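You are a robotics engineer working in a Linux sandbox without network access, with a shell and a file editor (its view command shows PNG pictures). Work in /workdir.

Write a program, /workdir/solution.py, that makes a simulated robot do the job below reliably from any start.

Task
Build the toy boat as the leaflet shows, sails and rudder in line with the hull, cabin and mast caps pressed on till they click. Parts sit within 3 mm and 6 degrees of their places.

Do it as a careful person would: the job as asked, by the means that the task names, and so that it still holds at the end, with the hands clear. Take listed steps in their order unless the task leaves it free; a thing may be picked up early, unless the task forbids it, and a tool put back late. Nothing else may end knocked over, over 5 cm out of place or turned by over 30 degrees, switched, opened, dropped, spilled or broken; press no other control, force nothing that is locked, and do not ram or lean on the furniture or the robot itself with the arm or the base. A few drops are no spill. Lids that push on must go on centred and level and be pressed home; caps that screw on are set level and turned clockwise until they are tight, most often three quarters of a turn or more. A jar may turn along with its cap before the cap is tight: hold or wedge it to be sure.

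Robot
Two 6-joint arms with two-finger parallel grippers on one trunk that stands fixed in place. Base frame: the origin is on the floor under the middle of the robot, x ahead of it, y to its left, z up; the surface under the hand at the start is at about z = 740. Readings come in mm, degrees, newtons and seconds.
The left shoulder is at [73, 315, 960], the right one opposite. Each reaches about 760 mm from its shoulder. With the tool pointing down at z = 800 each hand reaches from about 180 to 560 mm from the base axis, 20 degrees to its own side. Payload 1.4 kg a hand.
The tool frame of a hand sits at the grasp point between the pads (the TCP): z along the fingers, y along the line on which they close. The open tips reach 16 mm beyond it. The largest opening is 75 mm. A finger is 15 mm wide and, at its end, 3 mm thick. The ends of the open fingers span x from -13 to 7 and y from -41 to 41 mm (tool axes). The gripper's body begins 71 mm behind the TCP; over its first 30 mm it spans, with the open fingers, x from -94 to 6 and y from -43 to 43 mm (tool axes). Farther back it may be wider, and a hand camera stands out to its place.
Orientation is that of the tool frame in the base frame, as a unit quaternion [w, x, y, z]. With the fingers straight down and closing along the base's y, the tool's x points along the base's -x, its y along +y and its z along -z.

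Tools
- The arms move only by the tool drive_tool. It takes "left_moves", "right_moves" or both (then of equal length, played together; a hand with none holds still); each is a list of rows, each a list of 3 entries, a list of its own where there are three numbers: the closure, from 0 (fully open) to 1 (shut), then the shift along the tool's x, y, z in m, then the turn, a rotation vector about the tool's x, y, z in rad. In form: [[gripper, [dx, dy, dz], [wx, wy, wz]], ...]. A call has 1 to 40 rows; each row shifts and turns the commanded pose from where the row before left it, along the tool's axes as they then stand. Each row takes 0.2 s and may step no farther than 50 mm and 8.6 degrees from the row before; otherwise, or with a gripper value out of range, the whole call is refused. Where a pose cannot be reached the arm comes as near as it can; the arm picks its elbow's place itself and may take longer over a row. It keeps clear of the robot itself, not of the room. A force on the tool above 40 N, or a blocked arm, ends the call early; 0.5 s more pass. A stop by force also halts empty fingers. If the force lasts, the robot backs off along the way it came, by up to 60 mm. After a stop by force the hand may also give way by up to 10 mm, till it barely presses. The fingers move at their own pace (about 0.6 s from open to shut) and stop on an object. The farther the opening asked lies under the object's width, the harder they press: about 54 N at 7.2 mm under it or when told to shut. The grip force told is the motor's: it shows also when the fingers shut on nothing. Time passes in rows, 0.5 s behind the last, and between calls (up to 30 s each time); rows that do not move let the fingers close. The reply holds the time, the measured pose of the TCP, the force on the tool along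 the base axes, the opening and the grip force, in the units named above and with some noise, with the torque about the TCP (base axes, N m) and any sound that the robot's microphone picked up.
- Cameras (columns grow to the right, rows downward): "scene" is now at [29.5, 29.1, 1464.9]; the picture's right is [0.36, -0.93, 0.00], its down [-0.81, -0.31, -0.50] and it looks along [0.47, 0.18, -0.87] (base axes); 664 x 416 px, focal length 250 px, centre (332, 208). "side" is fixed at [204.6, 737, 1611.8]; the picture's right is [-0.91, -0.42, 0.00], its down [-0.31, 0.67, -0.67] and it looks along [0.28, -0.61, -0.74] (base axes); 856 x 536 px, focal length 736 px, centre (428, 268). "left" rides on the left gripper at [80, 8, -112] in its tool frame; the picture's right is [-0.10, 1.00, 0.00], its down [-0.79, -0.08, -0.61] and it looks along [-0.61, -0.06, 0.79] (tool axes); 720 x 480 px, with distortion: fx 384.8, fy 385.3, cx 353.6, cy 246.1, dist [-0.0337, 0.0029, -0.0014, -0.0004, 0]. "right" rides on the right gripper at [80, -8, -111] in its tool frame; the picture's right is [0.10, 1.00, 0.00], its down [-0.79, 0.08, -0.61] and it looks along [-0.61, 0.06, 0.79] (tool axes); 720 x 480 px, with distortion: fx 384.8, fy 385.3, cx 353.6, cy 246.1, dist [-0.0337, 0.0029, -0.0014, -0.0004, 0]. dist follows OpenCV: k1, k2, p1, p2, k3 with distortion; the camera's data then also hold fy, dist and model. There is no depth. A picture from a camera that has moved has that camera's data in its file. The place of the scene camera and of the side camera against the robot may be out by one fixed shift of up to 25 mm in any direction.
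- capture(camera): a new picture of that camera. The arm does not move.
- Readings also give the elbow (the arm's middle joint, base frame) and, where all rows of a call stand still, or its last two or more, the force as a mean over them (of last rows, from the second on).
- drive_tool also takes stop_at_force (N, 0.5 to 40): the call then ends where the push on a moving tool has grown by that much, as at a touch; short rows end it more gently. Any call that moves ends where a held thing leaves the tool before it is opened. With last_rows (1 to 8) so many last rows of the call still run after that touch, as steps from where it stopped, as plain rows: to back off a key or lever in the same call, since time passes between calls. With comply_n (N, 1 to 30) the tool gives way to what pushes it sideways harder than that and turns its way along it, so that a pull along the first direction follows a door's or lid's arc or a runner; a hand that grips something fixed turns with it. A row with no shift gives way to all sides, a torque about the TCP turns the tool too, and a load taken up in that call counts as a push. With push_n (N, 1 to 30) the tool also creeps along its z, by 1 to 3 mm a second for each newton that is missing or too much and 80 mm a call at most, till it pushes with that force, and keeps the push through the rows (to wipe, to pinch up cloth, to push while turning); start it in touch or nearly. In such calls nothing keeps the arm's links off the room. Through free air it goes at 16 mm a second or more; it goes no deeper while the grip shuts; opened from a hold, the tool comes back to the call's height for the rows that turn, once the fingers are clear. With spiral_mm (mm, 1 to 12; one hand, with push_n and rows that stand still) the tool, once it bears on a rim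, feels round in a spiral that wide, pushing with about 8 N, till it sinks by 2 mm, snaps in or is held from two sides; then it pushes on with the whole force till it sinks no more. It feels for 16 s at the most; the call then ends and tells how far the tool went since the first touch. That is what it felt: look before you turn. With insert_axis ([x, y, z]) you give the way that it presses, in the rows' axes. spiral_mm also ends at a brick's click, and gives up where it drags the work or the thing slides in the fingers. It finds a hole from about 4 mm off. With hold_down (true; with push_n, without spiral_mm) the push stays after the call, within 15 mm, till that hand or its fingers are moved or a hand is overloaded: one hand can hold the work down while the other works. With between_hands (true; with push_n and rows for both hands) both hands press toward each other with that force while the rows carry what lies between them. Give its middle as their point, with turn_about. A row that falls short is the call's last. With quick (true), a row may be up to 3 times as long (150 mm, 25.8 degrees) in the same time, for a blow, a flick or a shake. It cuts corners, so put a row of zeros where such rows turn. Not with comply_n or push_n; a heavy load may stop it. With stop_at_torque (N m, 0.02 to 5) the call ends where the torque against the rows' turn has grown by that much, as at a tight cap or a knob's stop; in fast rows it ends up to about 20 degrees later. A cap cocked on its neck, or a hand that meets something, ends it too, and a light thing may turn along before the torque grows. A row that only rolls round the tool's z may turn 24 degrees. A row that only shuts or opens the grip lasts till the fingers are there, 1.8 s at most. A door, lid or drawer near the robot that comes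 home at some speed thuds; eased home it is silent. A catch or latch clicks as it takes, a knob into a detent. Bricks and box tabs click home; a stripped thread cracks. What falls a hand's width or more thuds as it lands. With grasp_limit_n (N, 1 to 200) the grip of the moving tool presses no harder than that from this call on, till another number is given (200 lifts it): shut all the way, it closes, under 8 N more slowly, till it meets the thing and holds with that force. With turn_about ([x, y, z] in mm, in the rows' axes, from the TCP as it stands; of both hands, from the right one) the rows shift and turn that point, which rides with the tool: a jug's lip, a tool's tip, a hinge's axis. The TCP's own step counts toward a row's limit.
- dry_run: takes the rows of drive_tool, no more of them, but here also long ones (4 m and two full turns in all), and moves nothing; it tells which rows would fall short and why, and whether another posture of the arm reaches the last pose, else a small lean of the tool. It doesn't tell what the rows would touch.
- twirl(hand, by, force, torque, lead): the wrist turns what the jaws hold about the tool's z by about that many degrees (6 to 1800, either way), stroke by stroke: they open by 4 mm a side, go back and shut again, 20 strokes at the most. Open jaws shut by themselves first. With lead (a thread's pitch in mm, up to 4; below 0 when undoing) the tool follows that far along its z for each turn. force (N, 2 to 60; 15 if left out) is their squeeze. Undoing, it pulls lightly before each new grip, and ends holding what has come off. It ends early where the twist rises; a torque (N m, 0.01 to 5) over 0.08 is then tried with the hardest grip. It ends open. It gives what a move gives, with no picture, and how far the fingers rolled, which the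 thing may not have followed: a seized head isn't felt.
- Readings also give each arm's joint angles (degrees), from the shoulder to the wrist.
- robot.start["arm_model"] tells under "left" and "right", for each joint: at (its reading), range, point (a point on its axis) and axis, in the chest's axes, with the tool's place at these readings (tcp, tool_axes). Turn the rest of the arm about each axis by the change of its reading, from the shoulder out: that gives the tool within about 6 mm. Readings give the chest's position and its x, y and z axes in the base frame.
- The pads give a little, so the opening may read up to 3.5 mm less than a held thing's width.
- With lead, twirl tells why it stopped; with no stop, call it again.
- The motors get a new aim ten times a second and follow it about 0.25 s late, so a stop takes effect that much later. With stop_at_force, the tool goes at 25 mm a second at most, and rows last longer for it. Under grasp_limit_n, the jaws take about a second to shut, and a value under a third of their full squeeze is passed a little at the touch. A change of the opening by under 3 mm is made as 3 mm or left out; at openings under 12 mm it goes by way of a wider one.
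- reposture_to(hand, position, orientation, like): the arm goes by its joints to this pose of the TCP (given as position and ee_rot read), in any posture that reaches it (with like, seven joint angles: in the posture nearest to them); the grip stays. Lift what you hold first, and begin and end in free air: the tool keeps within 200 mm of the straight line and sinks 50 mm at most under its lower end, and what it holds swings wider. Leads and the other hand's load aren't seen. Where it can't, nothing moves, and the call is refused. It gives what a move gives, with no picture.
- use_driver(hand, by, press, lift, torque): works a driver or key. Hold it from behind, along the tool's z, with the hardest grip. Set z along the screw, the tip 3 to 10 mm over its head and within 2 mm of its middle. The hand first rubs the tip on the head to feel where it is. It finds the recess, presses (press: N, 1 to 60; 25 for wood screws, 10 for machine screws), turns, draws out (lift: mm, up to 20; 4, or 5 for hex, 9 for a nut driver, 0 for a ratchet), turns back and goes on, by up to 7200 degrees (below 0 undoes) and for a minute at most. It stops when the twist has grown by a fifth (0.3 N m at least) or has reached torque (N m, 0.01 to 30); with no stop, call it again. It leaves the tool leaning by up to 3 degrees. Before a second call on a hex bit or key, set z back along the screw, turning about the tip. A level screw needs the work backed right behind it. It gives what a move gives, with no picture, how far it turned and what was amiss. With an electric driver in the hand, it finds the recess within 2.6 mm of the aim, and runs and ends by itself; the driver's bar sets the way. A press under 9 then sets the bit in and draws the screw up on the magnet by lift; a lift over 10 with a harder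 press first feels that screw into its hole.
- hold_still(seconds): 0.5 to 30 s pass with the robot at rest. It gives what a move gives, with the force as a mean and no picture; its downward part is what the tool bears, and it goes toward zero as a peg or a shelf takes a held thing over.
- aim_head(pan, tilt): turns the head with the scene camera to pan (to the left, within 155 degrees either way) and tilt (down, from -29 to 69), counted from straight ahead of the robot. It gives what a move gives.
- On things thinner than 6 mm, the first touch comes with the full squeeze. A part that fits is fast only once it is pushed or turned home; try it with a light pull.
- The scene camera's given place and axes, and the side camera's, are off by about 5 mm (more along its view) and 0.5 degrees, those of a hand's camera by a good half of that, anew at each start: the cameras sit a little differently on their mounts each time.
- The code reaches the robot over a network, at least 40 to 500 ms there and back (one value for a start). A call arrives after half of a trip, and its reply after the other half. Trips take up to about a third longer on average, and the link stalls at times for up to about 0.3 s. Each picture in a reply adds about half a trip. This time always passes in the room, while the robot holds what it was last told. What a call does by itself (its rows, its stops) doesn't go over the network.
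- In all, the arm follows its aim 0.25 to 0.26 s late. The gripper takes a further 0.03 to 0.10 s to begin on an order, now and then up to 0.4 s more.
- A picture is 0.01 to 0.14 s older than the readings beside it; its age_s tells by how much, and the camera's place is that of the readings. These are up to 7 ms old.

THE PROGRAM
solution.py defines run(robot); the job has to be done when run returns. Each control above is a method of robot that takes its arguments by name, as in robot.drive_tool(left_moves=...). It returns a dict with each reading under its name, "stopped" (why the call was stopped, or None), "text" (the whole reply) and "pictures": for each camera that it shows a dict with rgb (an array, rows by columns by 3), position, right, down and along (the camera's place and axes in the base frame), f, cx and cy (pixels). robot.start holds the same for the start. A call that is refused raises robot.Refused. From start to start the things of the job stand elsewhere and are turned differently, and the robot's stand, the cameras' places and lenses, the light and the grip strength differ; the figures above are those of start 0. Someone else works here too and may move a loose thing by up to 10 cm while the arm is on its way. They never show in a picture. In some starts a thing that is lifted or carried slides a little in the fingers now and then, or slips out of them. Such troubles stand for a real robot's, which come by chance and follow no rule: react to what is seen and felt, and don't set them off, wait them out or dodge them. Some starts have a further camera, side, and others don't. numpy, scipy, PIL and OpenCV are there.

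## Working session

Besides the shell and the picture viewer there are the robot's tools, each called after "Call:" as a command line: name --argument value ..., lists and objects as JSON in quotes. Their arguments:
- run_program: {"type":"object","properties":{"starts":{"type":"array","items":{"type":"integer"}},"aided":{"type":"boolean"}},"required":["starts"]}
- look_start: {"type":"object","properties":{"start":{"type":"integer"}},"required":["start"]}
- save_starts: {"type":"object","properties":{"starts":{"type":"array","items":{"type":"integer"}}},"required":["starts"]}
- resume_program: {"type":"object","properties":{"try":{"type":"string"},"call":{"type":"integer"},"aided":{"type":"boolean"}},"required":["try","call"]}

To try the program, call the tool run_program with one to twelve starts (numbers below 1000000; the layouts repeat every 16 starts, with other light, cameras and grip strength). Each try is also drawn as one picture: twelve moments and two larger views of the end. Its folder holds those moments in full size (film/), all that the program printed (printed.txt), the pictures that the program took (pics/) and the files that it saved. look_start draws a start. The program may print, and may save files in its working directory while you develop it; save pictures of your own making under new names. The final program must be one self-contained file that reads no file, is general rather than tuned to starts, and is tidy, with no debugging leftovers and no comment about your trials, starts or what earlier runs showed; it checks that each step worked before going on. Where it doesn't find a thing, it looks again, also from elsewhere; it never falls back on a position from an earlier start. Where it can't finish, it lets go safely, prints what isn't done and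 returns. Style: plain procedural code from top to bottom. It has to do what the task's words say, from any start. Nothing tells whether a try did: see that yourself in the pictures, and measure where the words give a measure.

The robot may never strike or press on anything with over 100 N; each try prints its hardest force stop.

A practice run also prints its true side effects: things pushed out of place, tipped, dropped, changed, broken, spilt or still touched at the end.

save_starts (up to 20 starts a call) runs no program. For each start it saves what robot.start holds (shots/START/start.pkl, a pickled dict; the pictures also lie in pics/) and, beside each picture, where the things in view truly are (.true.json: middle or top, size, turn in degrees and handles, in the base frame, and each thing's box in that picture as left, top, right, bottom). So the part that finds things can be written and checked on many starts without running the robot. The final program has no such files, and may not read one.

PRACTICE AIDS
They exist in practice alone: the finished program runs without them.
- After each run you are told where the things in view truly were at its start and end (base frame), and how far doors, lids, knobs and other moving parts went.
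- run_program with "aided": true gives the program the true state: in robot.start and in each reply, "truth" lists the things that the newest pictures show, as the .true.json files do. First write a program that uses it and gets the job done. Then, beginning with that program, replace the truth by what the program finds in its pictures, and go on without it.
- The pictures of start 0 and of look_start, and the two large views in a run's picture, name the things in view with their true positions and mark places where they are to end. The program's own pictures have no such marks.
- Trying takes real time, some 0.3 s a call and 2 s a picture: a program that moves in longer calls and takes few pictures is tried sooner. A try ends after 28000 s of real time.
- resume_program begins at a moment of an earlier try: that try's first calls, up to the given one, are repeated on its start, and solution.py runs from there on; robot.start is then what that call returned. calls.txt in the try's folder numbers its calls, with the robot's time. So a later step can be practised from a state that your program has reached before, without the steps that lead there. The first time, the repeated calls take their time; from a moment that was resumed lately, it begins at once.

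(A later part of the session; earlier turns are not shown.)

```bash
cd /workdir; cat > summ.py <<'E'
import pickle, json, sys, numpy as np
for s in map(int, sys.argv[1:]):
    d = pickle.load(open(f'shots/{s}/start.pkl','rb'))
    print('---', s, list(d['pictures']), 'L', d['left_position'], 'R', d['right_position'], d['head pan, tilt'] if 'head pan, tilt' in d else '')
    seen={}
    for c in d['pictures']:
        for t in json.load(open(f'shots/{s}/pics/000_{c}.true.json'))['things']:
            seen[(t['name'],tuple(t['centre']))]=t
    for t in seen.values():
        print('   ', t['name'].ljust(16), t['centre'], t['size'], t['yaw'], t['tilt'], t['foot_top_z'])
E
python3 summ.py 0 1 2 3 4 5 6 7 8 9 10 11 12 13 14 15; python3 -c "
import pickle
d=pickle.load(open('shots/0/start.pkl','rb'))
for k,v in d.items():
    if k=='pictures':
        for c,p in v.items(): print(c,{a:(b if a!='rgb' else b.shape) for a,b in p.items()})
    else: print(repr(k),v)
"
```

```text
--- 0 ['scene', 'right', 'left', 'side'] L [207.1, 518.4, 973.5] R [270.6, -43.4, 973.2] [21.1, 60.0]
    boat hull        [385.0, 117.0, 773.0] [300.0, 92.0, 66.0] 167.0 0 [740.0, 806.0]
    ballast weight   [454.0, -85.0, 756.0] [24.0, 24.0, 33.0] 90.0 0 [740.0, 773.0]
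    life ring        [613.0, 61.0, 747.0] [41.0, 41.0, 15.0] 44.0 0 [740.0, 755.0]
    rudder           [566.0, 375.0, 769.0] [76.0, 12.0, 50.0] 119.0 2 [743.0, 796.0]
    mast             [422.0, 430.0, 827.0] [10.0, 10.0, 150.0] -61.0 0 [752.0, 902.0]
    white sail       [476.0, 434.0, 831.0] [99.0, 16.0, 108.0] -61.0 1 [776.0, 886.0]
    mast             [451.0, 377.0, 827.0] [10.0, 10.0, 150.0] -61.0 0 [752.0, 902.0]
    red sail         [520.0, 458.0, 831.0] [99.0, 16.0, 108.0] -61.0 1 [776.0, 886.0]
    boat cabin       [354.0, -118.0, 751.0] [52.0, 44.0, 22.0] 179.0 0 [740.0, 762.0]
    mast cap         [583.0, 170.0, 750.0] [18.0, 18.0, 20.0] -165.0 0 [740.0, 760.0]
    mast cap         [636.0, 3.0, 750.0] [18.0, 18.0, 20.0] -10.0 0 [740.0, 760.0]
    rigging block    [485.0, 413.0, 777.0] [156.0, 145.0, 74.0] -61.0 0 [740.0, 814.0]
--- 1 ['scene', 'right', 'left', 'side'] L [242.5, 483.4, 1024.9] R [277.2, -438.4, 1022.0] [-2.4, 55.8]
    boat hull        [453.0, 102.0, 773.0] [300.0, 92.0, 66.0] -12.0 0 [740.0, 806.0]
    ballast weight   [683.0, -97.0, 756.0] [24.0, 24.0, 33.0] 103.0 0 [740.0, 773.0]
    life ring        [528.0, -118.0, 747.0] [41.0, 41.0, 15.0] 29.0 0 [740.0, 755.0]
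    rudder           [544.0, 262.0, 769.0] [76.0, 12.0, 50.0] 89.0 2 [743.0, 796.0]
    mast             [447.0, 382.0, 827.0] [10.0, 10.0, 150.0] -91.0 0 [752.0, 902.0]
    white sail       [496.0, 359.0, 831.0] [99.0, 16.0, 108.0] -91.0 1 [776.0, 886.0]
    mast             [445.0, 322.0, 827.0] [10.0, 10.0, 150.0] -91.0 0 [752.0, 902.0]
    red sail         [546.0, 357.0, 831.0] [99.0, 16.0, 108.0] -91.0 1 [776.0, 886.0]
    boat cabin       [640.0, -33.0, 751.0] [52.0, 44.0, 22.0] -69.0 0 [740.0, 762.0]
    mast cap         [540.0, -27.0, 750.0] [18.0, 18.0, 20.0] 151.0 0 [740.0, 760.0]
    mast cap         [654.0, -364.0, 750.0] [18.0, 18.0, 20.0] -161.0 0 [740.0, 760.0]
    rigging block    [493.0, 336.0, 777.0] [156.0, 145.0, 74.0] -91.0 0 [740.0, 814.0]
--- 2 ['scene', 'right', 'left', 'side'] L [258.1, 467.1, 971.8] R [263.5, -76.9, 1008.0] [4.4, 58.0]
    boat hull        [530.0, 24.0, 773.0] [300.0, 92.0, 66.0] 146.0 0 [740.0, 806.0]
    ballast weight   [323.0, -77.0, 756.0] [24.0, 24.0, 33.0] -56.0 0 [740.0, 773.0]
    life ring        [311.0, -247.0, 747.0] [41.0, 41.0, 15.0] -121.0 0 [740.0, 755.0]
    rudder           [547.0, 207.0, 769.0] [76.0, 12.0, 50.0] 58.0 2 [743.0, 796.0]
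    mast             [524.0, 360.0, 827.0] [10.0, 10.0, 150.0] -122.0 0 [752.0, 902.0]
    white sail       [555.0, 315.0, 831.0] [99.0, 16.0, 108.0] -122.0 1 [776.0, 886.0]
    mast             [492.0, 309.0, 827.0] [10.0, 10.0, 150.0] -122.0 0 [752.0, 902.0]
    red sail         [597.0, 288.0, 831.0] [99.0, 16.0, 108.0] -122.0 1 [776.0, 886.0]
    boat cabin       [506.0, -249.0, 751.0] [52.0, 44.0, 22.0] 126.0 0 [740.0, 762.0]
    mast cap         [566.0, -255.0, 750.0] [18.0, 18.0, 20.0] 94.0 0 [740.0, 760.0]
    mast cap         [516.0, -131.0, 750.0] [18.0, 18.0, 20.0] 157.0 0 [740.0, 760.0]
    rigging block    [540.0, 297.0, 777.0] [156.0, 145.0, 74.0] -122.0 0 [740.0, 814.0]
--- 3 ['scene', 'right', 'left', 'side'] L [297.0, 261.3, 1025.9] R [306.2, -375.4, 970.1] [20.2, 60.4]
    boat hull        [440.0, 220.0, 773.0] [300.0, 92.0, 66.0] 38.0 0 [740.0, 806.0]
    ballast weight   [493.0, -80.0, 756.0] [24.0, 24.0, 33.0] -23.0 0 [740.0, 773.0]
    life ring        [379.0, -58.0, 747.0] [41.0, 41.0, 15.0] 117.0 0 [740.0, 755.0]
    rudder           [441.0, 410.0, 769.0] [76.0, 12.0, 50.0] 56.0 2 [743.0, 796.0]
    mast             [425.0, 563.0, 827.0] [10.0, 10.0, 150.0] -124.0 0 [752.0, 902.0]
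    white sail       [454.0, 517.0, 831.0] [99.0, 16.0, 108.0] -124.0 1 [776.0, 886.0]
    mast             [391.0, 514.0, 827.0] [10.0, 10.0, 150.0] -124.0 0 [752.0, 902.0]
    red sail         [495.0, 489.0, 831.0] [99.0, 16.0, 108.0] -124.0 1 [776.0, 886.0]
    boat cabin       [589.0, 9.0, 751.0] [52.0, 44.0, 22.0] 115.0 0 [740.0, 762.0]
    mast cap         [421.0, -201.0, 750.0] [18.0, 18.0, 20.0] -138.0 0 [740.0, 760.0]
    mast cap         [609.0, -132.0, 750.0] [18.0, 18.0, 20.0] -158.0 0 [740.0, 760.0]
    rigging block    [439.0, 500.0, 777.0] [156.0, 145.0, 74.0] -124.0 0 [740.0, 814.0]
--- 4 ['scene', 'right', 'left', 'side'] L [285.1, 422.9, 971.8] R [322.3, -227.4, 973.1] [-2.1, 56.9]
    boat hull        [579.0, -14.0, 773.0] [300.0, 92.0, 66.0] 7.0 0 [740.0, 806.0]
    ballast weight   [334.0, -126.0, 756.0] [24.0, 24.0, 33.0] -1.0 0 [740.0, 773.0]
    life ring        [568.0, -459.0, 747.0] [41.0, 41.0, 15.0] 172.0 0 [740.0, 755.0]
    rudder           [606.0, 127.0, 769.0] [76.0, 12.0, 50.0] 106.0 2 [743.0, 796.0]
    mast             [478.0, 212.0, 827.0] [10.0, 10.0, 150.0] -74.0 0 [752.0, 902.0]
    white sail       [532.0, 204.0, 831.0] [99.0, 16.0, 108.0] -74.0 1 [776.0, 886.0]
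    mast             [494.0, 154.0, 827.0] [10.0, 10.0, 150.0] -74.0 0 [752.0, 902.0]
    red sail         [580.0, 218.0, 831.0] [99.0, 16.0, 108.0] -74.0 1 [776.0, 886.0]
    boat cabin       [552.0, -189.0, 751.0] [52.0, 44.0, 22.0] 0.0 0 [740.0, 762.0]
    mast cap         [445.0, -159.0, 750.0] [18.0, 18.0, 20.0] -64.0 0 [740.0, 760.0]
    mast cap         [537.0, -360.0, 750.0] [18.0, 18.0, 20.0] -171.0 0 [740.0, 760.0]
    rigging block    [536.0, 182.0, 777.0] [156.0, 145.0, 74.0] -74.0 0 [740.0, 814.0]
--- 5 ['scene', 'right', 'left', 'side'] L [272.4, 447.8, 972.2] R [249.1, -476.3, 972.2] [-14.9, 55.1]
    boat hull        [500.0, -79.0, 773.0] [300.0, 92.0, 66.0] -104.0 0 [740.0, 806.0]
    ballast weight   [525.0, -286.0, 756.0] [24.0, 24.0, 33.0] 121.0 0 [740.0, 773.0]
    life ring        [647.0, -373.0, 747.0] [41.0, 41.0, 15.0] 67.0 0 [740.0, 755.0]
    rudder           [454.0, 167.0, 769.0] [76.0, 12.0, 50.0] 60.0 2 [743.0, 796.0]
    mast             [425.0, 318.0, 827.0] [10.0, 10.0, 150.0] -120.0 0 [752.0, 902.0]
    white sail       [458.0, 274.0, 831.0] [99.0, 16.0, 108.0] -120.0 1 [776.0, 886.0]
    mast             [396.0, 266.0, 827.0] [10.0, 10.0, 150.0] -120.0 0 [752.0, 902.0]
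    red sail         [501.0, 250.0, 831.0] [99.0, 16.0, 108.0] -120.0 1 [776.0, 886.0]
    boat cabin       [398.0, -352.0, 751.0] [52.0, 44.0, 22.0] -164.0 0 [740.0, 762.0]
    mast cap         [580.0, -366.0, 750.0] [18.0, 18.0, 20.0] -134.0 0 [740.0, 760.0]
    mast cap         [664.0, 2.0, 750.0] [18.0, 18.0, 20.0] -27.0 0 [740.0, 760.0]
    rigging block    [445.0, 256.0, 777.0] [156.0, 145.0, 74.0] -120.0 0 [740.0, 814.0]
--- 6 ['scene', 'right', 'left', 'side'] L [317.0, 107.5, 972.9] R [242.9, -482.3, 1005.2] [13.3, 60.0]
    boat hull        [539.0, -35.0, 773.0] [300.0, 92.0, 66.0] 70.0 0 [740.0, 806.0]
    ballast weight   [364.0, 46.0, 756.0] [24.0, 24.0, 33.0] 120.0 0 [740.0, 773.0]
    life ring        [286.0, -319.0, 747.0] [41.0, 41.0, 15.0] 16.0 0 [740.0, 755.0]
    rudder           [420.0, 213.0, 769.0] [76.0, 12.0, 50.0] 56.0 2 [743.0, 796.0]
    mast             [403.0, 366.0, 827.0] [10.0, 10.0, 150.0] -124.0 0 [752.0, 902.0]
    white sail       [432.0, 320.0, 831.0] [99.0, 16.0, 108.0] -124.0 1 [776.0, 886.0]
    mast             [370.0, 317.0, 827.0] [10.0, 10.0, 150.0] -124.0 0 [752.0, 902.0]
    red sail         [473.0, 292.0, 831.0] [99.0, 16.0, 108.0] -124.0 1 [776.0, 886.0]
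    boat cabin       [554.0, -362.0, 751.0] [52.0, 44.0, 22.0] -59.0 0 [740.0, 762.0]
    mast cap         [547.0, -230.0, 750.0] [18.0, 18.0, 20.0] 90.0 0 [740.0, 760.0]
    mast cap         [587.0, -248.0, 750.0] [18.0, 18.0, 20.0] -75.0 0 [740.0, 760.0]
    rigging block    [417.0, 302.0, 777.0] [156.0, 145.0, 74.0] -124.0 0 [740.0, 814.0]
--- 7 ['scene', 'right', 'left', 'side'] L [271.1, 448.9, 972.9] R [296.1, -154.7, 972.9] [0.2, 60.9]
    boat hull        [387.0, -274.0, 773.0] [300.0, 92.0, 66.0] -144.0 0 [740.0, 806.0]
    ballast weight   [531.0, 88.0, 756.0] [24.0, 24.0, 33.0] 38.0 0 [740.0, 773.0]
    life ring        [565.0, -8.0, 747.0] [41.0, 41.0, 15.0] 125.0 0 [740.0, 755.0]
    rudder           [456.0, 222.0, 769.0] [76.0, 12.0, 50.0] 57.0 2 [743.0, 796.0]
    mast             [435.0, 375.0, 827.0] [10.0, 10.0, 150.0] -123.0 0 [752.0, 902.0]
    white sail       [465.0, 329.0, 831.0] [99.0, 16.0, 108.0] -123.0 1 [776.0, 886.0]
    mast             [403.0, 324.0, 827.0] [10.0, 10.0, 150.0] -123.0 0 [752.0, 902.0]
    red sail         [508.0, 302.0, 831.0] [99.0, 16.0, 108.0] -123.0 1 [776.0, 886.0]
    boat cabin       [682.0, -317.0, 751.0] [52.0, 44.0, 22.0] -3.0 0 [740.0, 762.0]
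    mast cap         [468.0, -9.0, 750.0] [18.0, 18.0, 20.0] 170.0 0 [740.0, 760.0]
    mast cap         [647.0, -80.0, 750.0] [18.0, 18.0, 20.0] 160.0 0 [740.0, 760.0]
    rigging block    [451.0, 311.0, 777.0] [156.0, 145.0, 74.0] -123.0 0 [740.0, 814.0]
--- 8 ['scene', 'right', 'left', 'side'] L [221.8, 505.9, 1006.8] R [290.6, -414.2, 996.9] [10.5, 59.4]
    boat hull        [609.0, 38.0, 773.0] [300.0, 92.0, 66.0] 100.0 0 [740.0, 806.0]
    ballast weight   [488.0, 9.0, 756.0] [24.0, 24.0, 33.0] -76.0 0 [740.0, 773.0]
    life ring        [465.0, 207.0, 747.0] [41.0, 41.0, 15.0] -139.0 0 [740.0, 755.0]
    rudder           [593.0, 338.0, 769.0] [76.0, 12.0, 50.0] 130.0 2 [743.0, 796.0]
    mast             [441.0, 364.0, 827.0] [10.0, 10.0, 150.0] -50.0 0 [752.0, 902.0]
    white sail       [494.0, 379.0, 831.0] [99.0, 16.0, 108.0] -50.0 1 [776.0, 886.0]
    mast             [480.0, 318.0, 827.0] [10.0, 10.0, 150.0] -50.0 0 [752.0, 902.0]
    red sail         [532.0, 411.0, 831.0] [99.0, 16.0, 108.0] -50.0 1 [776.0, 886.0]
    boat cabin       [401.0, -224.0, 751.0] [52.0, 44.0, 22.0] 29.0 0 [740.0, 762.0]
    mast cap         [544.0, -323.0, 750.0] [18.0, 18.0, 20.0] 79.0 0 [740.0, 760.0]
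    mast cap         [435.0, 64.0, 750.0] [18.0, 18.0, 20.0] 177.0 0 [740.0, 760.0]
    rigging block    [507.0, 360.0, 777.0] [156.0, 145.0, 74.0] -50.0 0 [740.0, 814.0]
--- 9 ['scene', 'right', 'left', 'side'] L [297.2, 151.0, 1029.2] R [313.2, -116.5, 971.8] [8.5, 57.0]
    boat hull        [532.0, -50.0, 773.0] [300.0, 92.0, 66.0] -91.0 0 [740.0, 806.0]
    ballast weight   [416.0, 111.0, 756.0] [24.0, 24.0, 33.0] -176.0 0 [740.0, 773.0]
    life ring        [584.0, -238.0, 747.0] [41.0, 41.0, 15.0] -174.0 0 [740.0, 755.0]
    rudder           [404.0, 186.0, 769.0] [76.0, 12.0, 50.0] 57.0 2 [743.0, 796.0]
    mast             [384.0, 340.0, 827.0] [10.0, 10.0, 150.0] -123.0 0 [752.0, 902.0]
    white sail       [414.0, 294.0, 831.0] [99.0, 16.0, 108.0] -123.0 1 [776.0, 886.0]
    mast             [351.0, 289.0, 827.0] [10.0, 10.0, 150.0] -123.0 0 [752.0, 902.0]
    red sail         [456.0, 266.0, 831.0] [99.0, 16.0, 108.0] -123.0 1 [776.0, 886.0]
    boat cabin       [501.0, -297.0, 751.0] [52.0, 44.0, 22.0] -170.0 0 [740.0, 762.0]
    mast cap         [670.0, 18.0, 750.0] [18.0, 18.0, 20.0] -179.0 0 [740.0, 760.0]
    mast cap         [315.0, 50.0, 750.0] [18.0, 18.0, 20.0] 161.0 0 [740.0, 760.0]
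    rigging block    [399.0, 276.0, 777.0] [156.0, 145.0, 74.0] -123.0 0 [740.0, 814.0]
--- 10 ['scene', 'right', 'left', 'side'] L [322.5, 316.8, 973.1] R [307.2, -374.6, 972.0] [25.6, 53.2]
    boat hull        [410.0, 215.0, 773.0] [300.0, 92.0, 66.0] 28.0 0 [740.0, 806.0]
    ballast weight   [610.0, 259.0, 756.0] [24.0, 24.0, 33.0] 40.0 0 [740.0, 773.0]
    life ring        [608.0, 53.0, 747.0] [41.0, 41.0, 15.0] 141.0 0 [740.0, 755.0]
    rudder           [545.0, 462.0, 769.0] [76.0, 12.0, 50.0] 119.0 2 [743.0, 796.0]
    mast             [401.0, 517.0, 827.0] [10.0, 10.0, 150.0] -61.0 0 [752.0, 902.0]
    white sail       [455.0, 522.0, 831.0] [99.0, 16.0, 108.0] -61.0 1 [776.0, 886.0]
    mast             [430.0, 465.0, 827.0] [10.0, 10.0, 150.0] -61.0 0 [752.0, 902.0]
    red sail         [499.0, 546.0, 831.0] [99.0, 16.0, 108.0] -61.0 1 [776.0, 886.0]
    boat cabin       [647.0, -60.0, 751.0] [52.0, 44.0, 22.0] -38.0 0 [740.0, 762.0]
    mast cap         [428.0, 42.0, 750.0] [18.0, 18.0, 20.0] -128.0 0 [740.0, 760.0]
    mast cap         [446.0, -28.0, 750.0] [18.0, 18.0, 20.0] 62.0 0 [740.0, 760.0]
    rigging block    [464.0, 501.0, 777.0] [156.0, 145.0, 74.0] -61.0 0 [740.0, 814.0]
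--- 11 ['scene', 'right', 'left', 'side'] L [168.6, 536.8, 1013.3] R [313.0, -358.4, 969.8] [22.2, 59.6]
    boat hull        [333.0, 219.0, 773.0] [300.0, 92.0, 66.0] -98.0 0 [740.0, 806.0]
    ballast weight   [460.0, 44.0, 756.0] [24.0, 24.0, 33.0] -54.0 0 [740.0, 773.0]
    life ring        [563.0, 70.0, 747.0] [41.0, 41.0, 15.0] -76.0 0 [740.0, 755.0]
    rudder           [556.0, 530.0, 769.0] [76.0, 12.0, 50.0] 123.0 2 [743.0, 796.0]
    mast             [408.0, 575.0, 827.0] [10.0, 10.0, 150.0] -57.0 0 [752.0, 902.0]
    white sail       [462.0, 584.0, 831.0] [99.0, 16.0, 108.0] -57.0 1 [776.0, 886.0]
    mast             [440.0, 525.0, 827.0] [10.0, 10.0, 150.0] -57.0 0 [752.0, 902.0]
    red sail         [504.0, 611.0, 831.0] [99.0, 16.0, 108.0] -57.0 1 [776.0, 886.0]
    boat cabin       [587.0, -86.0, 751.0] [52.0, 44.0, 22.0] 81.0 0 [740.0, 762.0]
    mast cap         [501.0, 161.0, 750.0] [18.0, 18.0, 20.0] -44.0 0 [740.0, 760.0]
    mast cap         [430.0, -38.0, 750.0] [18.0, 18.0, 20.0] -164.0 0 [740.0, 760.0]
    rigging block    [472.0, 563.0, 777.0] [156.0, 145.0, 74.0] -57.0 0 [740.0, 814.0]
--- 12 ['scene', 'right', 'left', 'side'] L [218.9, 507.6, 995.5] R [291.4, -410.5, 970.4] [4.7, 50.0]
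    boat hull        [554.0, 78.0, 773.0] [300.0, 92.0, 66.0] 92.0 0 [740.0, 806.0]
    ballast weight   [410.0, -69.0, 756.0] [24.0, 24.0, 33.0] 2.0 0 [740.0, 773.0]
    life ring        [400.0, 87.0, 747.0] [41.0, 41.0, 15.0] -67.0 0 [740.0, 755.0]
    rudder           [478.0, 321.0, 769.0] [76.0, 12.0, 50.0] 72.0 2 [743.0, 796.0]
    mast             [420.0, 464.0, 827.0] [10.0, 10.0, 150.0] -108.0 0 [752.0, 902.0]
    white sail       [461.0, 427.0, 831.0] [99.0, 16.0, 108.0] -108.0 1 [776.0, 886.0]
    mast             [402.0, 407.0, 827.0] [10.0, 10.0, 150.0] -108.0 0 [752.0, 902.0]
    red sail         [508.0, 412.0, 831.0] [99.0, 16.0, 108.0] -108.0 1 [776.0, 886.0]
    boat cabin       [614.0, -275.0, 751.0] [52.0, 44.0, 22.0] 131.0 0 [740.0, 762.0]
    mast cap         [449.0, -169.0, 750.0] [18.0, 18.0, 20.0] -116.0 0 [740.0, 760.0]
    mast cap         [467.0, 10.0, 750.0] [18.0, 18.0, 20.0] 167.0 0 [740.0, 760.0]
    rigging block    [451.0, 406.0, 777.0] [156.0, 145.0, 74.0] -108.0 0 [740.0, 814.0]
--- 13 ['scene', 'right', 'left', 'side'] L [324.3, 228.0, 972.9] R [292.0, -413.7, 975.0] [26.0, 51.0]
    boat hull        [475.0, 119.0, 773.0] [300.0, 92.0, 66.0] 168.0 0 [740.0, 806.0]
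    ballast weight   [626.0, 240.0, 756.0] [24.0, 24.0, 33.0] 0.0 0 [740.0, 773.0]
    life ring        [599.0, -144.0, 747.0] [41.0, 41.0, 15.0] -84.0 0 [740.0, 755.0]
    rudder           [500.0, 359.0, 769.0] [76.0, 12.0, 50.0] 101.0 2 [743.0, 796.0]
    mast             [379.0, 455.0, 827.0] [10.0, 10.0, 150.0] -79.0 0 [752.0, 902.0]
    white sail       [433.0, 443.0, 831.0] [99.0, 16.0, 108.0] -79.0 1 [776.0, 886.0]
    mast             [391.0, 396.0, 827.0] [10.0, 10.0, 150.0] -79.0 0 [752.0, 902.0]
    red sail         [482.0, 453.0, 831.0] [99.0, 16.0, 108.0] -79.0 1 [776.0, 886.0]
    boat cabin       [499.0, -115.0, 751.0] [52.0, 44.0, 22.0] 64.0 0 [740.0, 762.0]
    mast cap         [443.0, -8.0, 750.0] [18.0, 18.0, 20.0] 156.0 0 [740.0, 760.0]
    mast cap         [591.0, -42.0, 750.0] [18.0, 18.0, 20.0] -24.0 0 [740.0, 760.0]
    rigging block    [435.0, 420.0, 777.0] [156.0, 145.0, 74.0] -79.0 0 [740.0, 814.0]
--- 14 ['scene', 'right', 'left', 'side'] L [312.5, 116.8, 973.1] R [268.1, -449.1, 971.1] [2.9, 52.9]
    boat hull        [531.0, 83.0, 773.0] [300.0, 92.0, 66.0] -177.0 0 [740.0, 806.0]
    ballast weight   [312.0, -247.0, 756.0] [24.0, 24.0, 33.0] 102.0 0 [740.0, 773.0]
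    life ring        [645.0, -45.0, 747.0] [41.0, 41.0, 15.0] -90.0 0 [740.0, 755.0]
    rudder           [444.0, 225.0, 769.0] [76.0, 12.0, 50.0] 71.0 2 [743.0, 796.0]
    mast             [387.0, 369.0, 827.0] [10.0, 10.0, 150.0] -109.0 0 [752.0, 902.0]
    white sail       [428.0, 331.0, 831.0] [99.0, 16.0, 108.0] -109.0 1 [776.0, 886.0]
    mast             [368.0, 312.0, 827.0] [10.0, 10.0, 150.0] -109.0 0 [752.0, 902.0]
    red sail         [475.0, 315.0, 831.0] [99.0, 16.0, 108.0] -109.0 1 [776.0, 886.0]
    boat cabin       [569.0, -193.0, 751.0] [52.0, 44.0, 22.0] 97.0 0 [740.0, 762.0]
    mast cap         [565.0, -284.0, 750.0] [18.0, 18.0, 20.0] -19.0 0 [740.0, 760.0]
    mast cap         [507.0, -414.0, 750.0] [18.0, 18.0, 20.0] -151.0 0 [740.0, 760.0]
    rigging block    [418.0, 311.0, 777.0] [156.0, 145.0, 74.0] -109.0 0 [740.0, 814.0]
--- 15 ['scene', 'right', 'left', 'side'] L [301.4, 141.7, 1020.7] R [320.0, -99.7, 973.3] [-4.3, 60.5]
    boat hull        [545.0, 20.0, 773.0] [300.0, 92.0, 66.0] 159.0 0 [740.0, 806.0]
    ballast weight   [616.0, -127.0, 756.0] [24.0, 24.0, 33.0] -75.0 0 [740.0, 773.0]
    life ring        [446.0, -360.0, 747.0] [41.0, 41.0, 15.0] 18.0 0 [740.0, 755.0]
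    rudder           [547.0, 228.0, 769.0] [76.0, 12.0, 50.0] 84.0 2 [743.0, 796.0]
    mast             [461.0, 357.0, 827.0] [10.0, 10.0, 150.0] -96.0 0 [752.0, 902.0]
    white sail       [508.0, 329.0, 831.0] [99.0, 16.0, 108.0] -96.0 1 [776.0, 886.0]
    mast             [454.0, 297.0, 827.0] [10.0, 10.0, 150.0] -96.0 0 [752.0, 902.0]
    red sail         [558.0, 323.0, 831.0] [99.0, 16.0, 108.0] -96.0 1 [776.0, 886.0]
    boat cabin       [262.0, -200.0, 751.0] [52.0, 44.0, 22.0] 99.0 0 [740.0, 762.0]
    mast cap         [609.0, -286.0, 750.0] [18.0, 18.0, 20.0] -92.0 0 [740.0, 760.0]
    mast cap         [415.0, -105.0, 750.0] [18.0, 18.0, 20.0] 110.0 0 [740.0, 760.0]
    rigging block    [503.0, 307.0, 777.0] [156.0, 145.0, 74.0] -96.0 0 [740.0, 814.0]
'stopped' None
'text' time_s: 0.0
left_position: [207.1, 518.4, 973.5]
left_ee_rot: [-0.001, -0.003, 1.0, 0.004]
left_contact_force: [0.1, -0.9, 0.5]
left_wrist_torque: [0.02, -0.04, -0.01]
left_opening: 74.9
left_gripper_force: 0.1
left_joint angles: [-48.6, 3.7, 0.0, 102.2, 73.8, 90.4, -48.3]
left_elbow: [85.0, 328.1, 1223.0]
right_position: [270.6, -43.4, 973.2]
right_ee_rot: [0.002, -0.003, 1.0, 0.003]
right_contact_force: [-1.0, 0.0, 1.1]
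right_wrist_torque: [-0.02, -0.02, 0.02]
right_opening: 74.9
right_gripper_force: 0.1
right_joint angles: [45.2, 19.4, 0.0, 83.3, 76.9, 89.9, 45.0]
right_elbow: [135.9, -224.0, 1208.9]
chest position: [-0.1, 0.1, 959.9]
chest axes: [[1.0, -0.0004, 0.0], [0.0004, 1.0, 0.0], [0.0, 0.0, 1.0]]
head pan, tilt: [21.1, 60.0]
'time_s' 0.0
'left_position' [207.1, 518.4, 973.5]
'left_ee_rot' [-0.001, -0.003, 1.0, 0.004]
'left_contact_force' [0.1, -0.9, 0.5]
'left_wrist_torque' [0.02, -0.04, -0.01]
'left_opening' 74.9
'left_gripper_force' 0.1
'left_joint angles' [-48.6, 3.7, 0.0, 102.2, 73.8, 90.4, -48.3]
'left_elbow' [85.0, 328.1, 1223.0]
'right_position' [270.6, -43.4, 973.2]
'right_ee_rot' [0.002, -0.003, 1.0, 0.003]
'right_contact_force' [-1.0, 0.0, 1.1]
'right_wrist_torque' [-0.02, -0.02, 0.02]
'right_opening' 74.9
'right_gripper_force' 0.1
'right_joint angles' [45.2, 19.4, 0.0, 83.3, 76.9, 89.9, 45.0]
'right_elbow' [135.9, -224.0, 1208.9]
'chest position' [-0.1, 0.1, 959.9]
'chest axes' [[1.0, -0.0004, 0.0], [0.0004, 1.0, 0.0], [0.0, 0.0, 1.0]]
'head pan, tilt' [21.1, 60.0]
scene {'position': array([  29.5,   29.1, 1464.9]), 'right': array([ 0.3599, -0.933 ,  0.    ]), 'down': array([-0.8078, -0.3116, -0.5004]), 'along': array([ 0.4669,  0.1801, -0.8658]), 'f': 250.5, 'cx': 332.0, 'cy': 208.0, 'age_s': 0.049, 'rgb': (416, 664, 3)}
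right {'position': array([ 189.6,  -51.9, 1083.6]), 'right': array([-0.1013,  0.9949,  0.0056]), 'down': array([0.7855, 0.0765, 0.6142]), 'along': array([ 0.6105,  0.0666, -0.7892]), 'f': 384.8, 'cx': 353.6, 'cy': 246.1, 'fy': 385.3, 'dist': array([-0.0337,  0.0029, -0.0014, -0.0004,  0.    ]), 'model': 'radial', 'age_s': 0.042, 'rgb': (480, 720, 3)}
left {'position': array([ 127.1,  523.9, 1084. ]), 'right': array([0.0922, 0.9958, 0.0067]), 'down': array([ 0.7903, -0.0772,  0.6079]), 'along': array([ 0.6058, -0.0507, -0.794 ]), 'f': 384.8, 'cx': 353.6, 'cy': 246.1, 'fy': 385.3, 'dist': array([-0.0337,  0.0029, -0.0014, -0.0004,  0.    ]), 'model': 'radial', 'age_s': 0.046, 'rgb': (480, 720, 3)}
side {'position': array([ 204.6,  737. , 1611.8]), 'right': array([-0.9063, -0.4226,  0.    ]), 'down': array([-0.3145,  0.6744, -0.668 ]), 'along': array([ 0.2823, -0.6054, -0.7441]), 'f': 736.3, 'cx': 428.0, 'cy': 268.0, 'age_s': 0.034, 'rgb': (536, 856, 3)}
'arm_model' {'left': {'at': [-48.64, 3.73, 0.0, 102.21, 73.82, 90.39, -48.29], 'range': [[-148.0, 173.0], [-88.0, 118.0], [0.0, 0.0], [2.0, 175.0], [-88.0, 88.0], [2.0, 178.0], [-118.0, 118.0]], 'point': [[60.0, 300.0, -40.9], [73.2, 315.0, 0.0], [73.2, 315.0, 0.0], [84.6, 327.9, 263.4], [251.1, 517.1, 253.8], [277.4, 547.0, 180.0], [251.2, 517.6, 144.5]], 'axis': [[0.0, 0.0, -1.0], [-0.7506, 0.6608, 0.0], [0.0, 0.0, 0.0], [-0.7506, 0.6608, 0.0], [-0.7506, 0.6608, 0.0], [0.6608, 0.7506, 0.004], [0.0024, -0.0075, 1.0]], 'slides': [False, False, False, False, False, False, False], 'tcp': [206.9, 518.3, 13.6], 'tool_axes': [[-1.0, -0.0062, 0.0023], [-0.0061, 1.0, 0.0075], [-0.0024, 0.0075, -1.0]]}, 'right': {'at': [45.24, 19.41, 0.0, 83.32, 76.86, 89.92, 44.97], 'range': [[-148.0, 173.0], [-88.0, 118.0], [0.0, 0.0], [2.0, 175.0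], [-88.0, 88.0], [2.0, 178.0], [-118.0, 118.0]], 'point': [[60.0, -300.0, -40.9], [74.1, -285.8, 0.0], [74.1, -285.8, 0.0], [135.8, -223.5, 249.0], [313.4, -44.4, 253.6], [341.6, -16.0, 179.8], [314.0, -43.8, 144.3]], 'axis': [[0.0, 0.0, 1.0], [-0.7101, 0.7041, 0.0], [0.0, 0.0, 0.0], [-0.7101, 0.7041, 0.0], [-0.7101, 0.7041, 0.0], [-0.7041, -0.7101, -0.0072], [0.0041, 0.0061, -1.0]], 'slides': [False, False, False, False, False, False, False], 'tcp': [270.5, -43.2, 13.1], 'tool_axes': [[-1.0, -0.0048, -0.0041], [-0.0048, 1.0, 0.0061], [0.0041, 0.0061, -1.0]]}}
```

```bash
cd /workdir; mkdir -p view; cat > mont.py <<'E'
import cv2, numpy as np, sys
def mont(ims, cols, w=None):
    h=max(i.shape[0] for i in ims); ww=max(i.shape[1] for i in ims)
    rows=(len(ims)+cols-1)//cols
    o=np.zeros((rows*h,cols*ww,3),np.uint8)
    for k,i in enumerate(ims):
        o[(k//cols)*h:(k//cols)*h+i.shape[0],(k%cols)*ww:(k%cols)*ww+i.shape[1]]=i
    if w: o=cv2.resize(o,(w,int(o.shape[0]*w/o.shape[1])),interpolation=cv2.INTER_AREA)
    return o
if __name__=='__main__':
    out=sys.argv[1]; cols=int(sys.argv[2]); w=int(sys.argv[3])
    cv2.imwrite(out,mont([cv2.imread(f) for f in sys.argv[4:]],cols,w or None))
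E
python3 mont.py view/a.png 3 0 shots/{1,2,3,4,5,6,7,8,9}/pics/000_scene.png; python3 mont.py view/b.png 2 0 shots/{1,4,7,11}/pics/000_side.png
```

```text
(no output)
```

View /workdir/view/a.png

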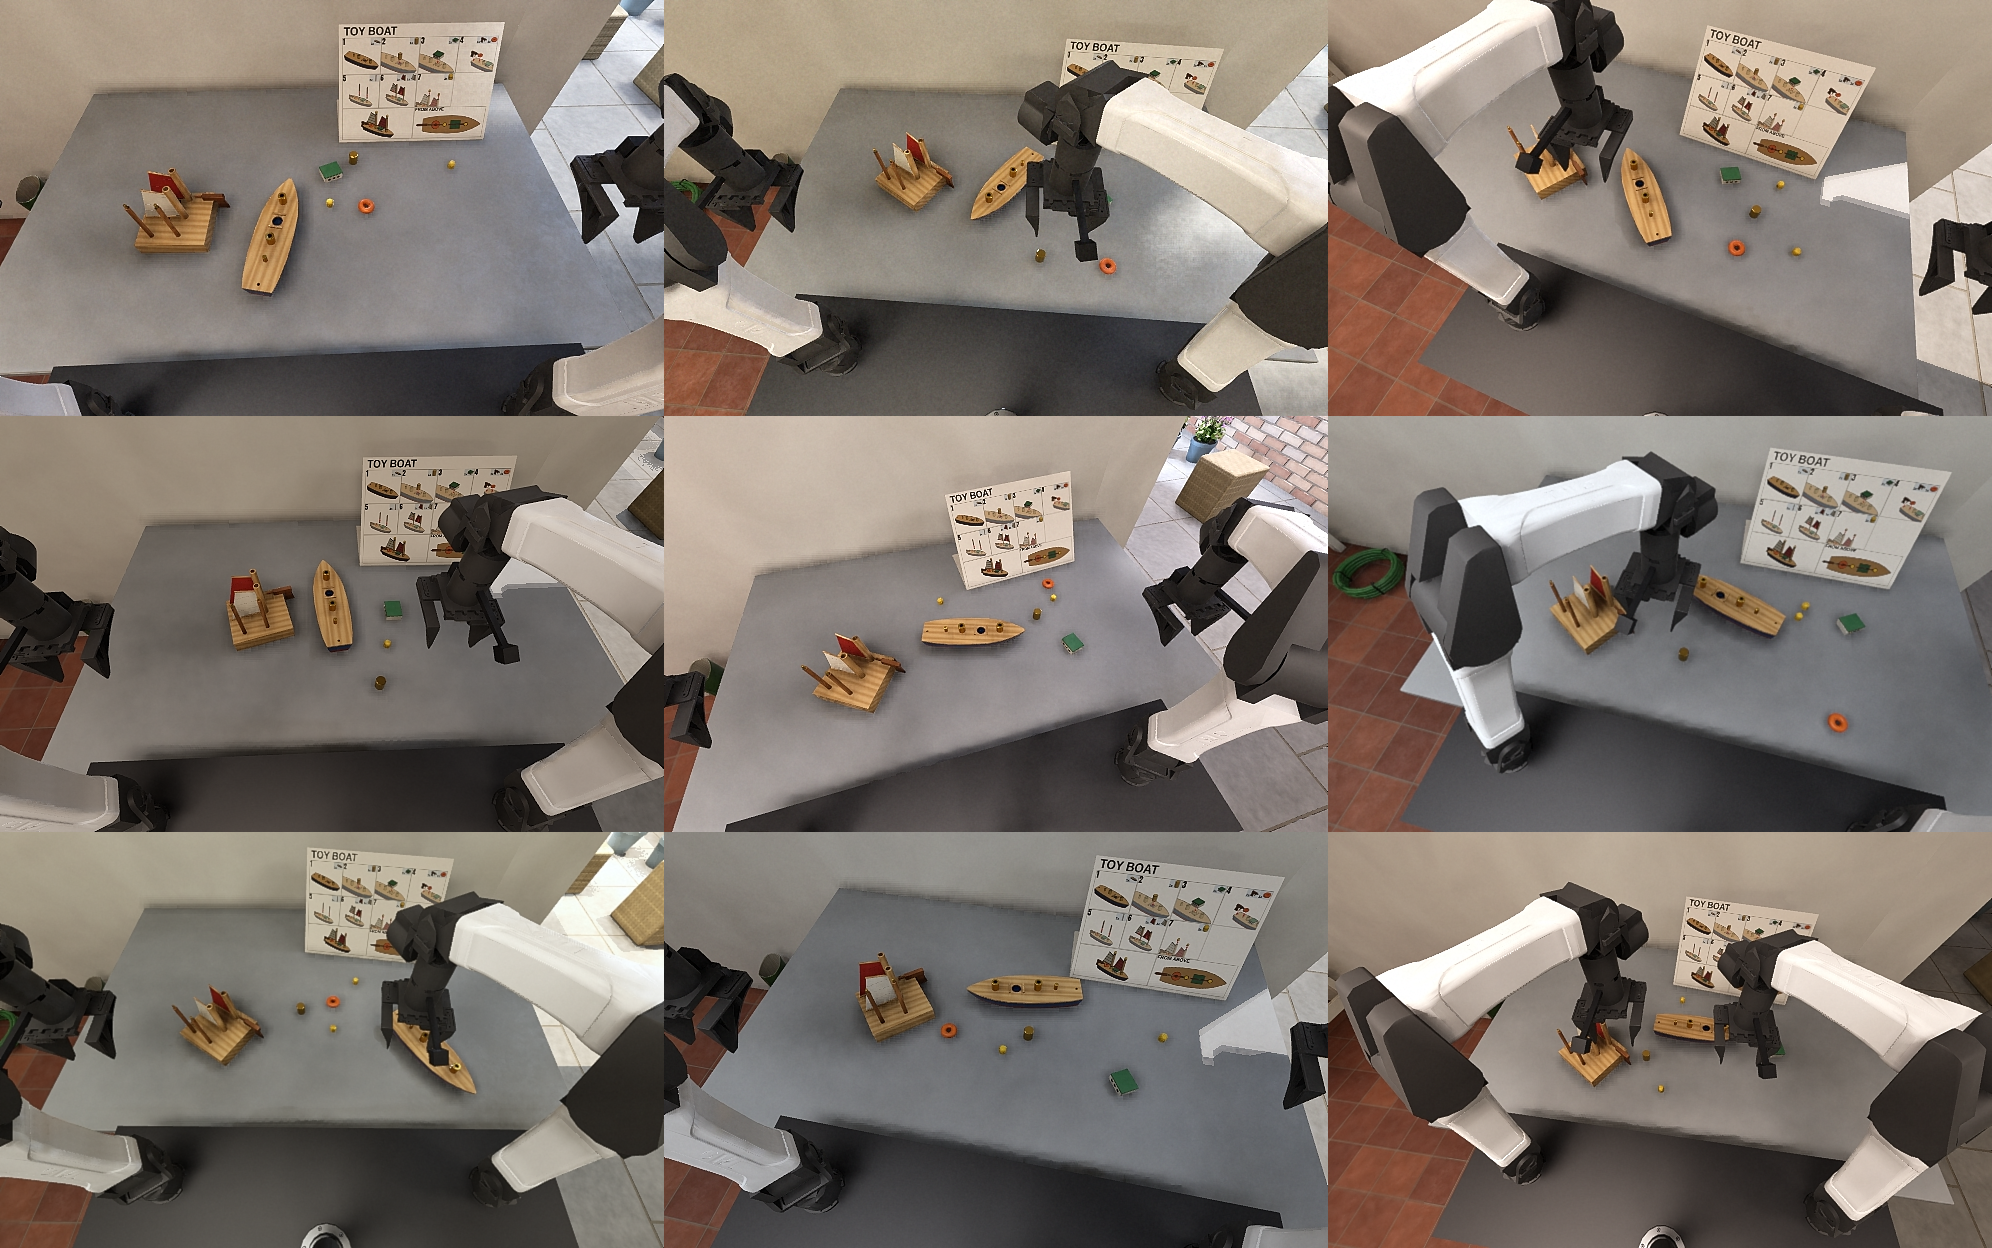

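View /workdir/view/b.png

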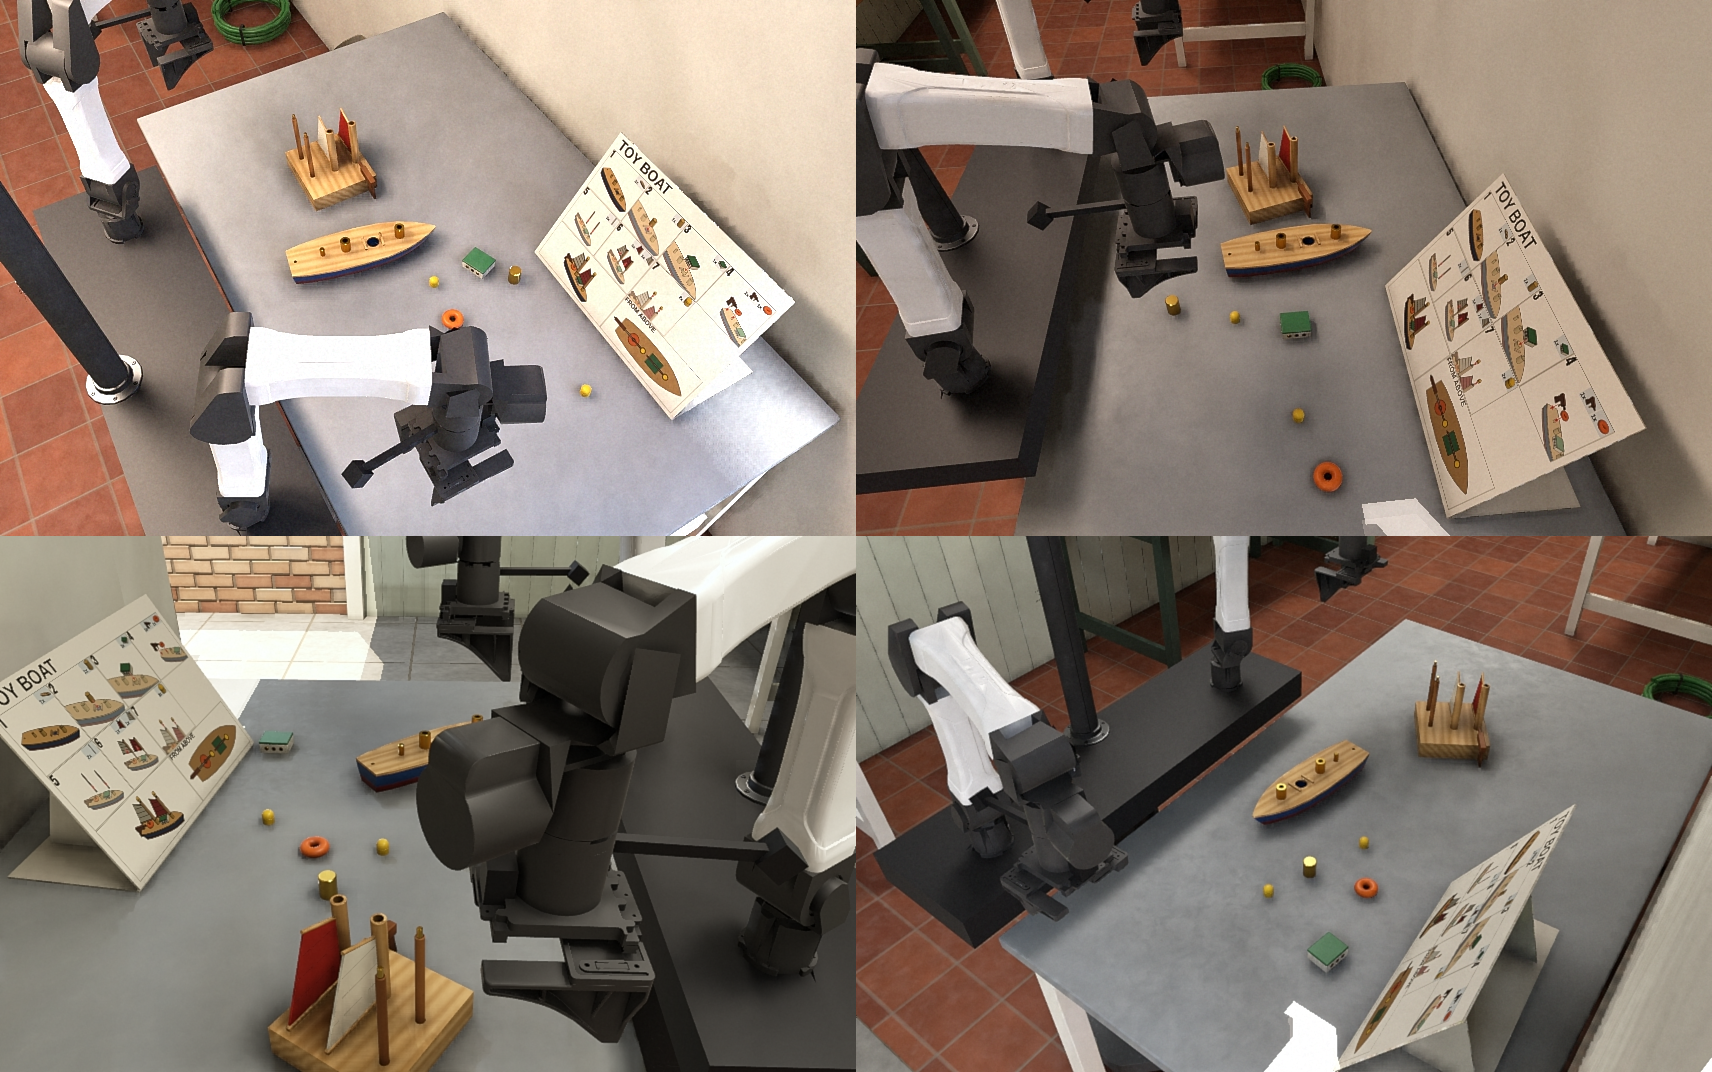

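```bash
cd /workdir; mkdir -p src; cat > src/xlib.py <<'E'
import numpy as np, pickle, time, os, sys, cv2
from scipy.spatial.transform import Rotation as Rot
def pose_of(r,h):
    w,x,y,z=r[h+'_ee_rot']
    return np.array(r[h+'_position'],float), Rot.from_quat([x,y,z,w]).as_matrix()
def down(yaw,pitch=0,roll=0):
    # yaw: heading of tool -x ; pitch>0 tilts the fingers forward
    return Rot.from_euler('ZYX',[yaw,-pitch,roll],degrees=True).as_matrix()@np.diag([-1.,1,-1])
def quat(R):
    x,y,z,w=Rot.from_matrix(R).as_quat(); return [w,x,y,z]
class X:
    def __init__(s,robot):
        s.r=robot; s.last=robot.start; s.log=[]; s.cmd={h:pose_of(robot.start,h) for h in('left','right')}; s.g={'left':0.,'right':0.}
        s.keep('start',robot.start)
    def keep(s,tag,r):
        s.last=r
        d={k:v for k,v in r.items()}
        d['tag']=tag; d['cmd']=dict(s.cmd); s.log.append(d); return r
    def save(s): pickle.dump(s.log,open('log.pkl','wb'))
    def rows(s,h,p,R,step=40,turn=7.5,g=None):
        p0,R0=s.cmd[h]; p=np.array(p,float)
        rv=Rot.from_matrix(R0.T@R).as_rotvec()
        n=int(max(1,np.ceil(np.linalg.norm(p-p0)/step),np.ceil(np.degrees(np.linalg.norm(rv))/turn)))
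        if g is not None: s.g[h]=g
        out=[]
        for i in range(n):
            Ri=R0@Rot.from_rotvec(rv*i/n).as_matrix()
            out.append([s.g[h],list(Ri.T@(p-p0)/n/1000),list(rv/n)])
        return out
    def go(s,h,p,R=None,still=2,step=40,g=None,tag='go',**kw):
        if R is None: R=s.cmd[h][1]
        rows=s.rows(h,p,R,step,g=g)+[[s.g[h],[0,0,0],[0,0,0]]]*still
        s.cmd[h]=(np.array(p,float),R)
        while rows:
            r=s.r.drive_tool(**{h+'_moves':rows[:40]},**kw); rows=rows[40:]
        s.keep(tag,r)
        pm,Rm=pose_of(r,h)
        print(tag,h,'t',r['time_s'],'cmd',np.round(p,1),'err',np.round(pm-p,1),'rot',np.round(np.degrees(Rot.from_matrix(Rm@R.T).as_rotvec()),1),'F',r[h+'_contact_force'],'open',r[h+'_opening'],'q',r[h+'_joint angles'],r['stopped'],list(r.get('pictures',{})))
        return r
    def cap(s,c,tag='cap'):
        return s.keep(tag,s.r.capture(camera=c))
def truth(r,name):
    return [t for t in r['truth'] if t['name']==name]
E
cat > src/e1.py <<'E'
def run(robot):
    print(os.getcwd(), os.listdir('.'), os.path.exists('/workdir/src'), sys.version)
    x=X(robot)
    print(robot.start.keys())
    print(str(robot.start.get('truth'))[:600])
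    r=x.go('right',[400,-300,1000],down(0,20))
    print(r['text'])
    r=x.cap('right'); print(r['text'])
    x.go('right',[500,-300,1000],down(0,35)); x.cap('right')
    x.go('right',[560,-230,1000],down(0,45)); x.cap('right')
    x.go('right',[560,-370,1000],down(0,45)); x.cap('right')
    x.go('right',[580,-300,900],down(0,55)); x.cap('right')
    x.go('right',[580,-230,900],down(0,55)); x.cap('right')
    x.go('right',[580,-370,900],down(0,55)); x.cap('right')
    x.cap('scene')
    x.save()
E
cat src/xlib.py src/e1.py > solution.py
python3 - <<'E'
import pickle,numpy as np
d=pickle.load(open('/workdir/shots/1/start.pkl','rb'))
def ray(c,u,v):
    p=d['pictures'][c]; return p['position'], p['along']+p['right']*(u-p['cx'])/p['f']+p['down']*(v-p['cy'])/p['f']
def tri(a,b):
    A=np.stack([a[1],-b[1]],1); t=np.linalg.lstsq(A,b[0]-a[0],rcond=None)[0]; return a[0]+a[1]*t[0], b[0]+b[1]*t[1]
for s,t in [((338,24),(621,132)),((504,22),(794,298)),((339,141),(535,251)),((484,140),(672,418))]:
    print(tri(ray('scene',*s),ray('side',*t)))
E
```

```text
(array([ 898.19992427,  -55.53253221, 1026.8100182 ]), array([ 895.96291498,  -58.36340428, 1022.82347133]))
(array([ 888.80685526, -473.20538689, 1027.37612928]), array([ 888.2478303 , -473.64612867, 1026.77435166]))
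(array([747.90370629, -54.19821287, 771.34031731]), array([745.08933567, -56.22023494, 768.64316695]))
(array([ 737.15717812, -474.27374107,  768.139656  ]), array([ 738.37023207, -473.66030047,  768.93020227]))
```

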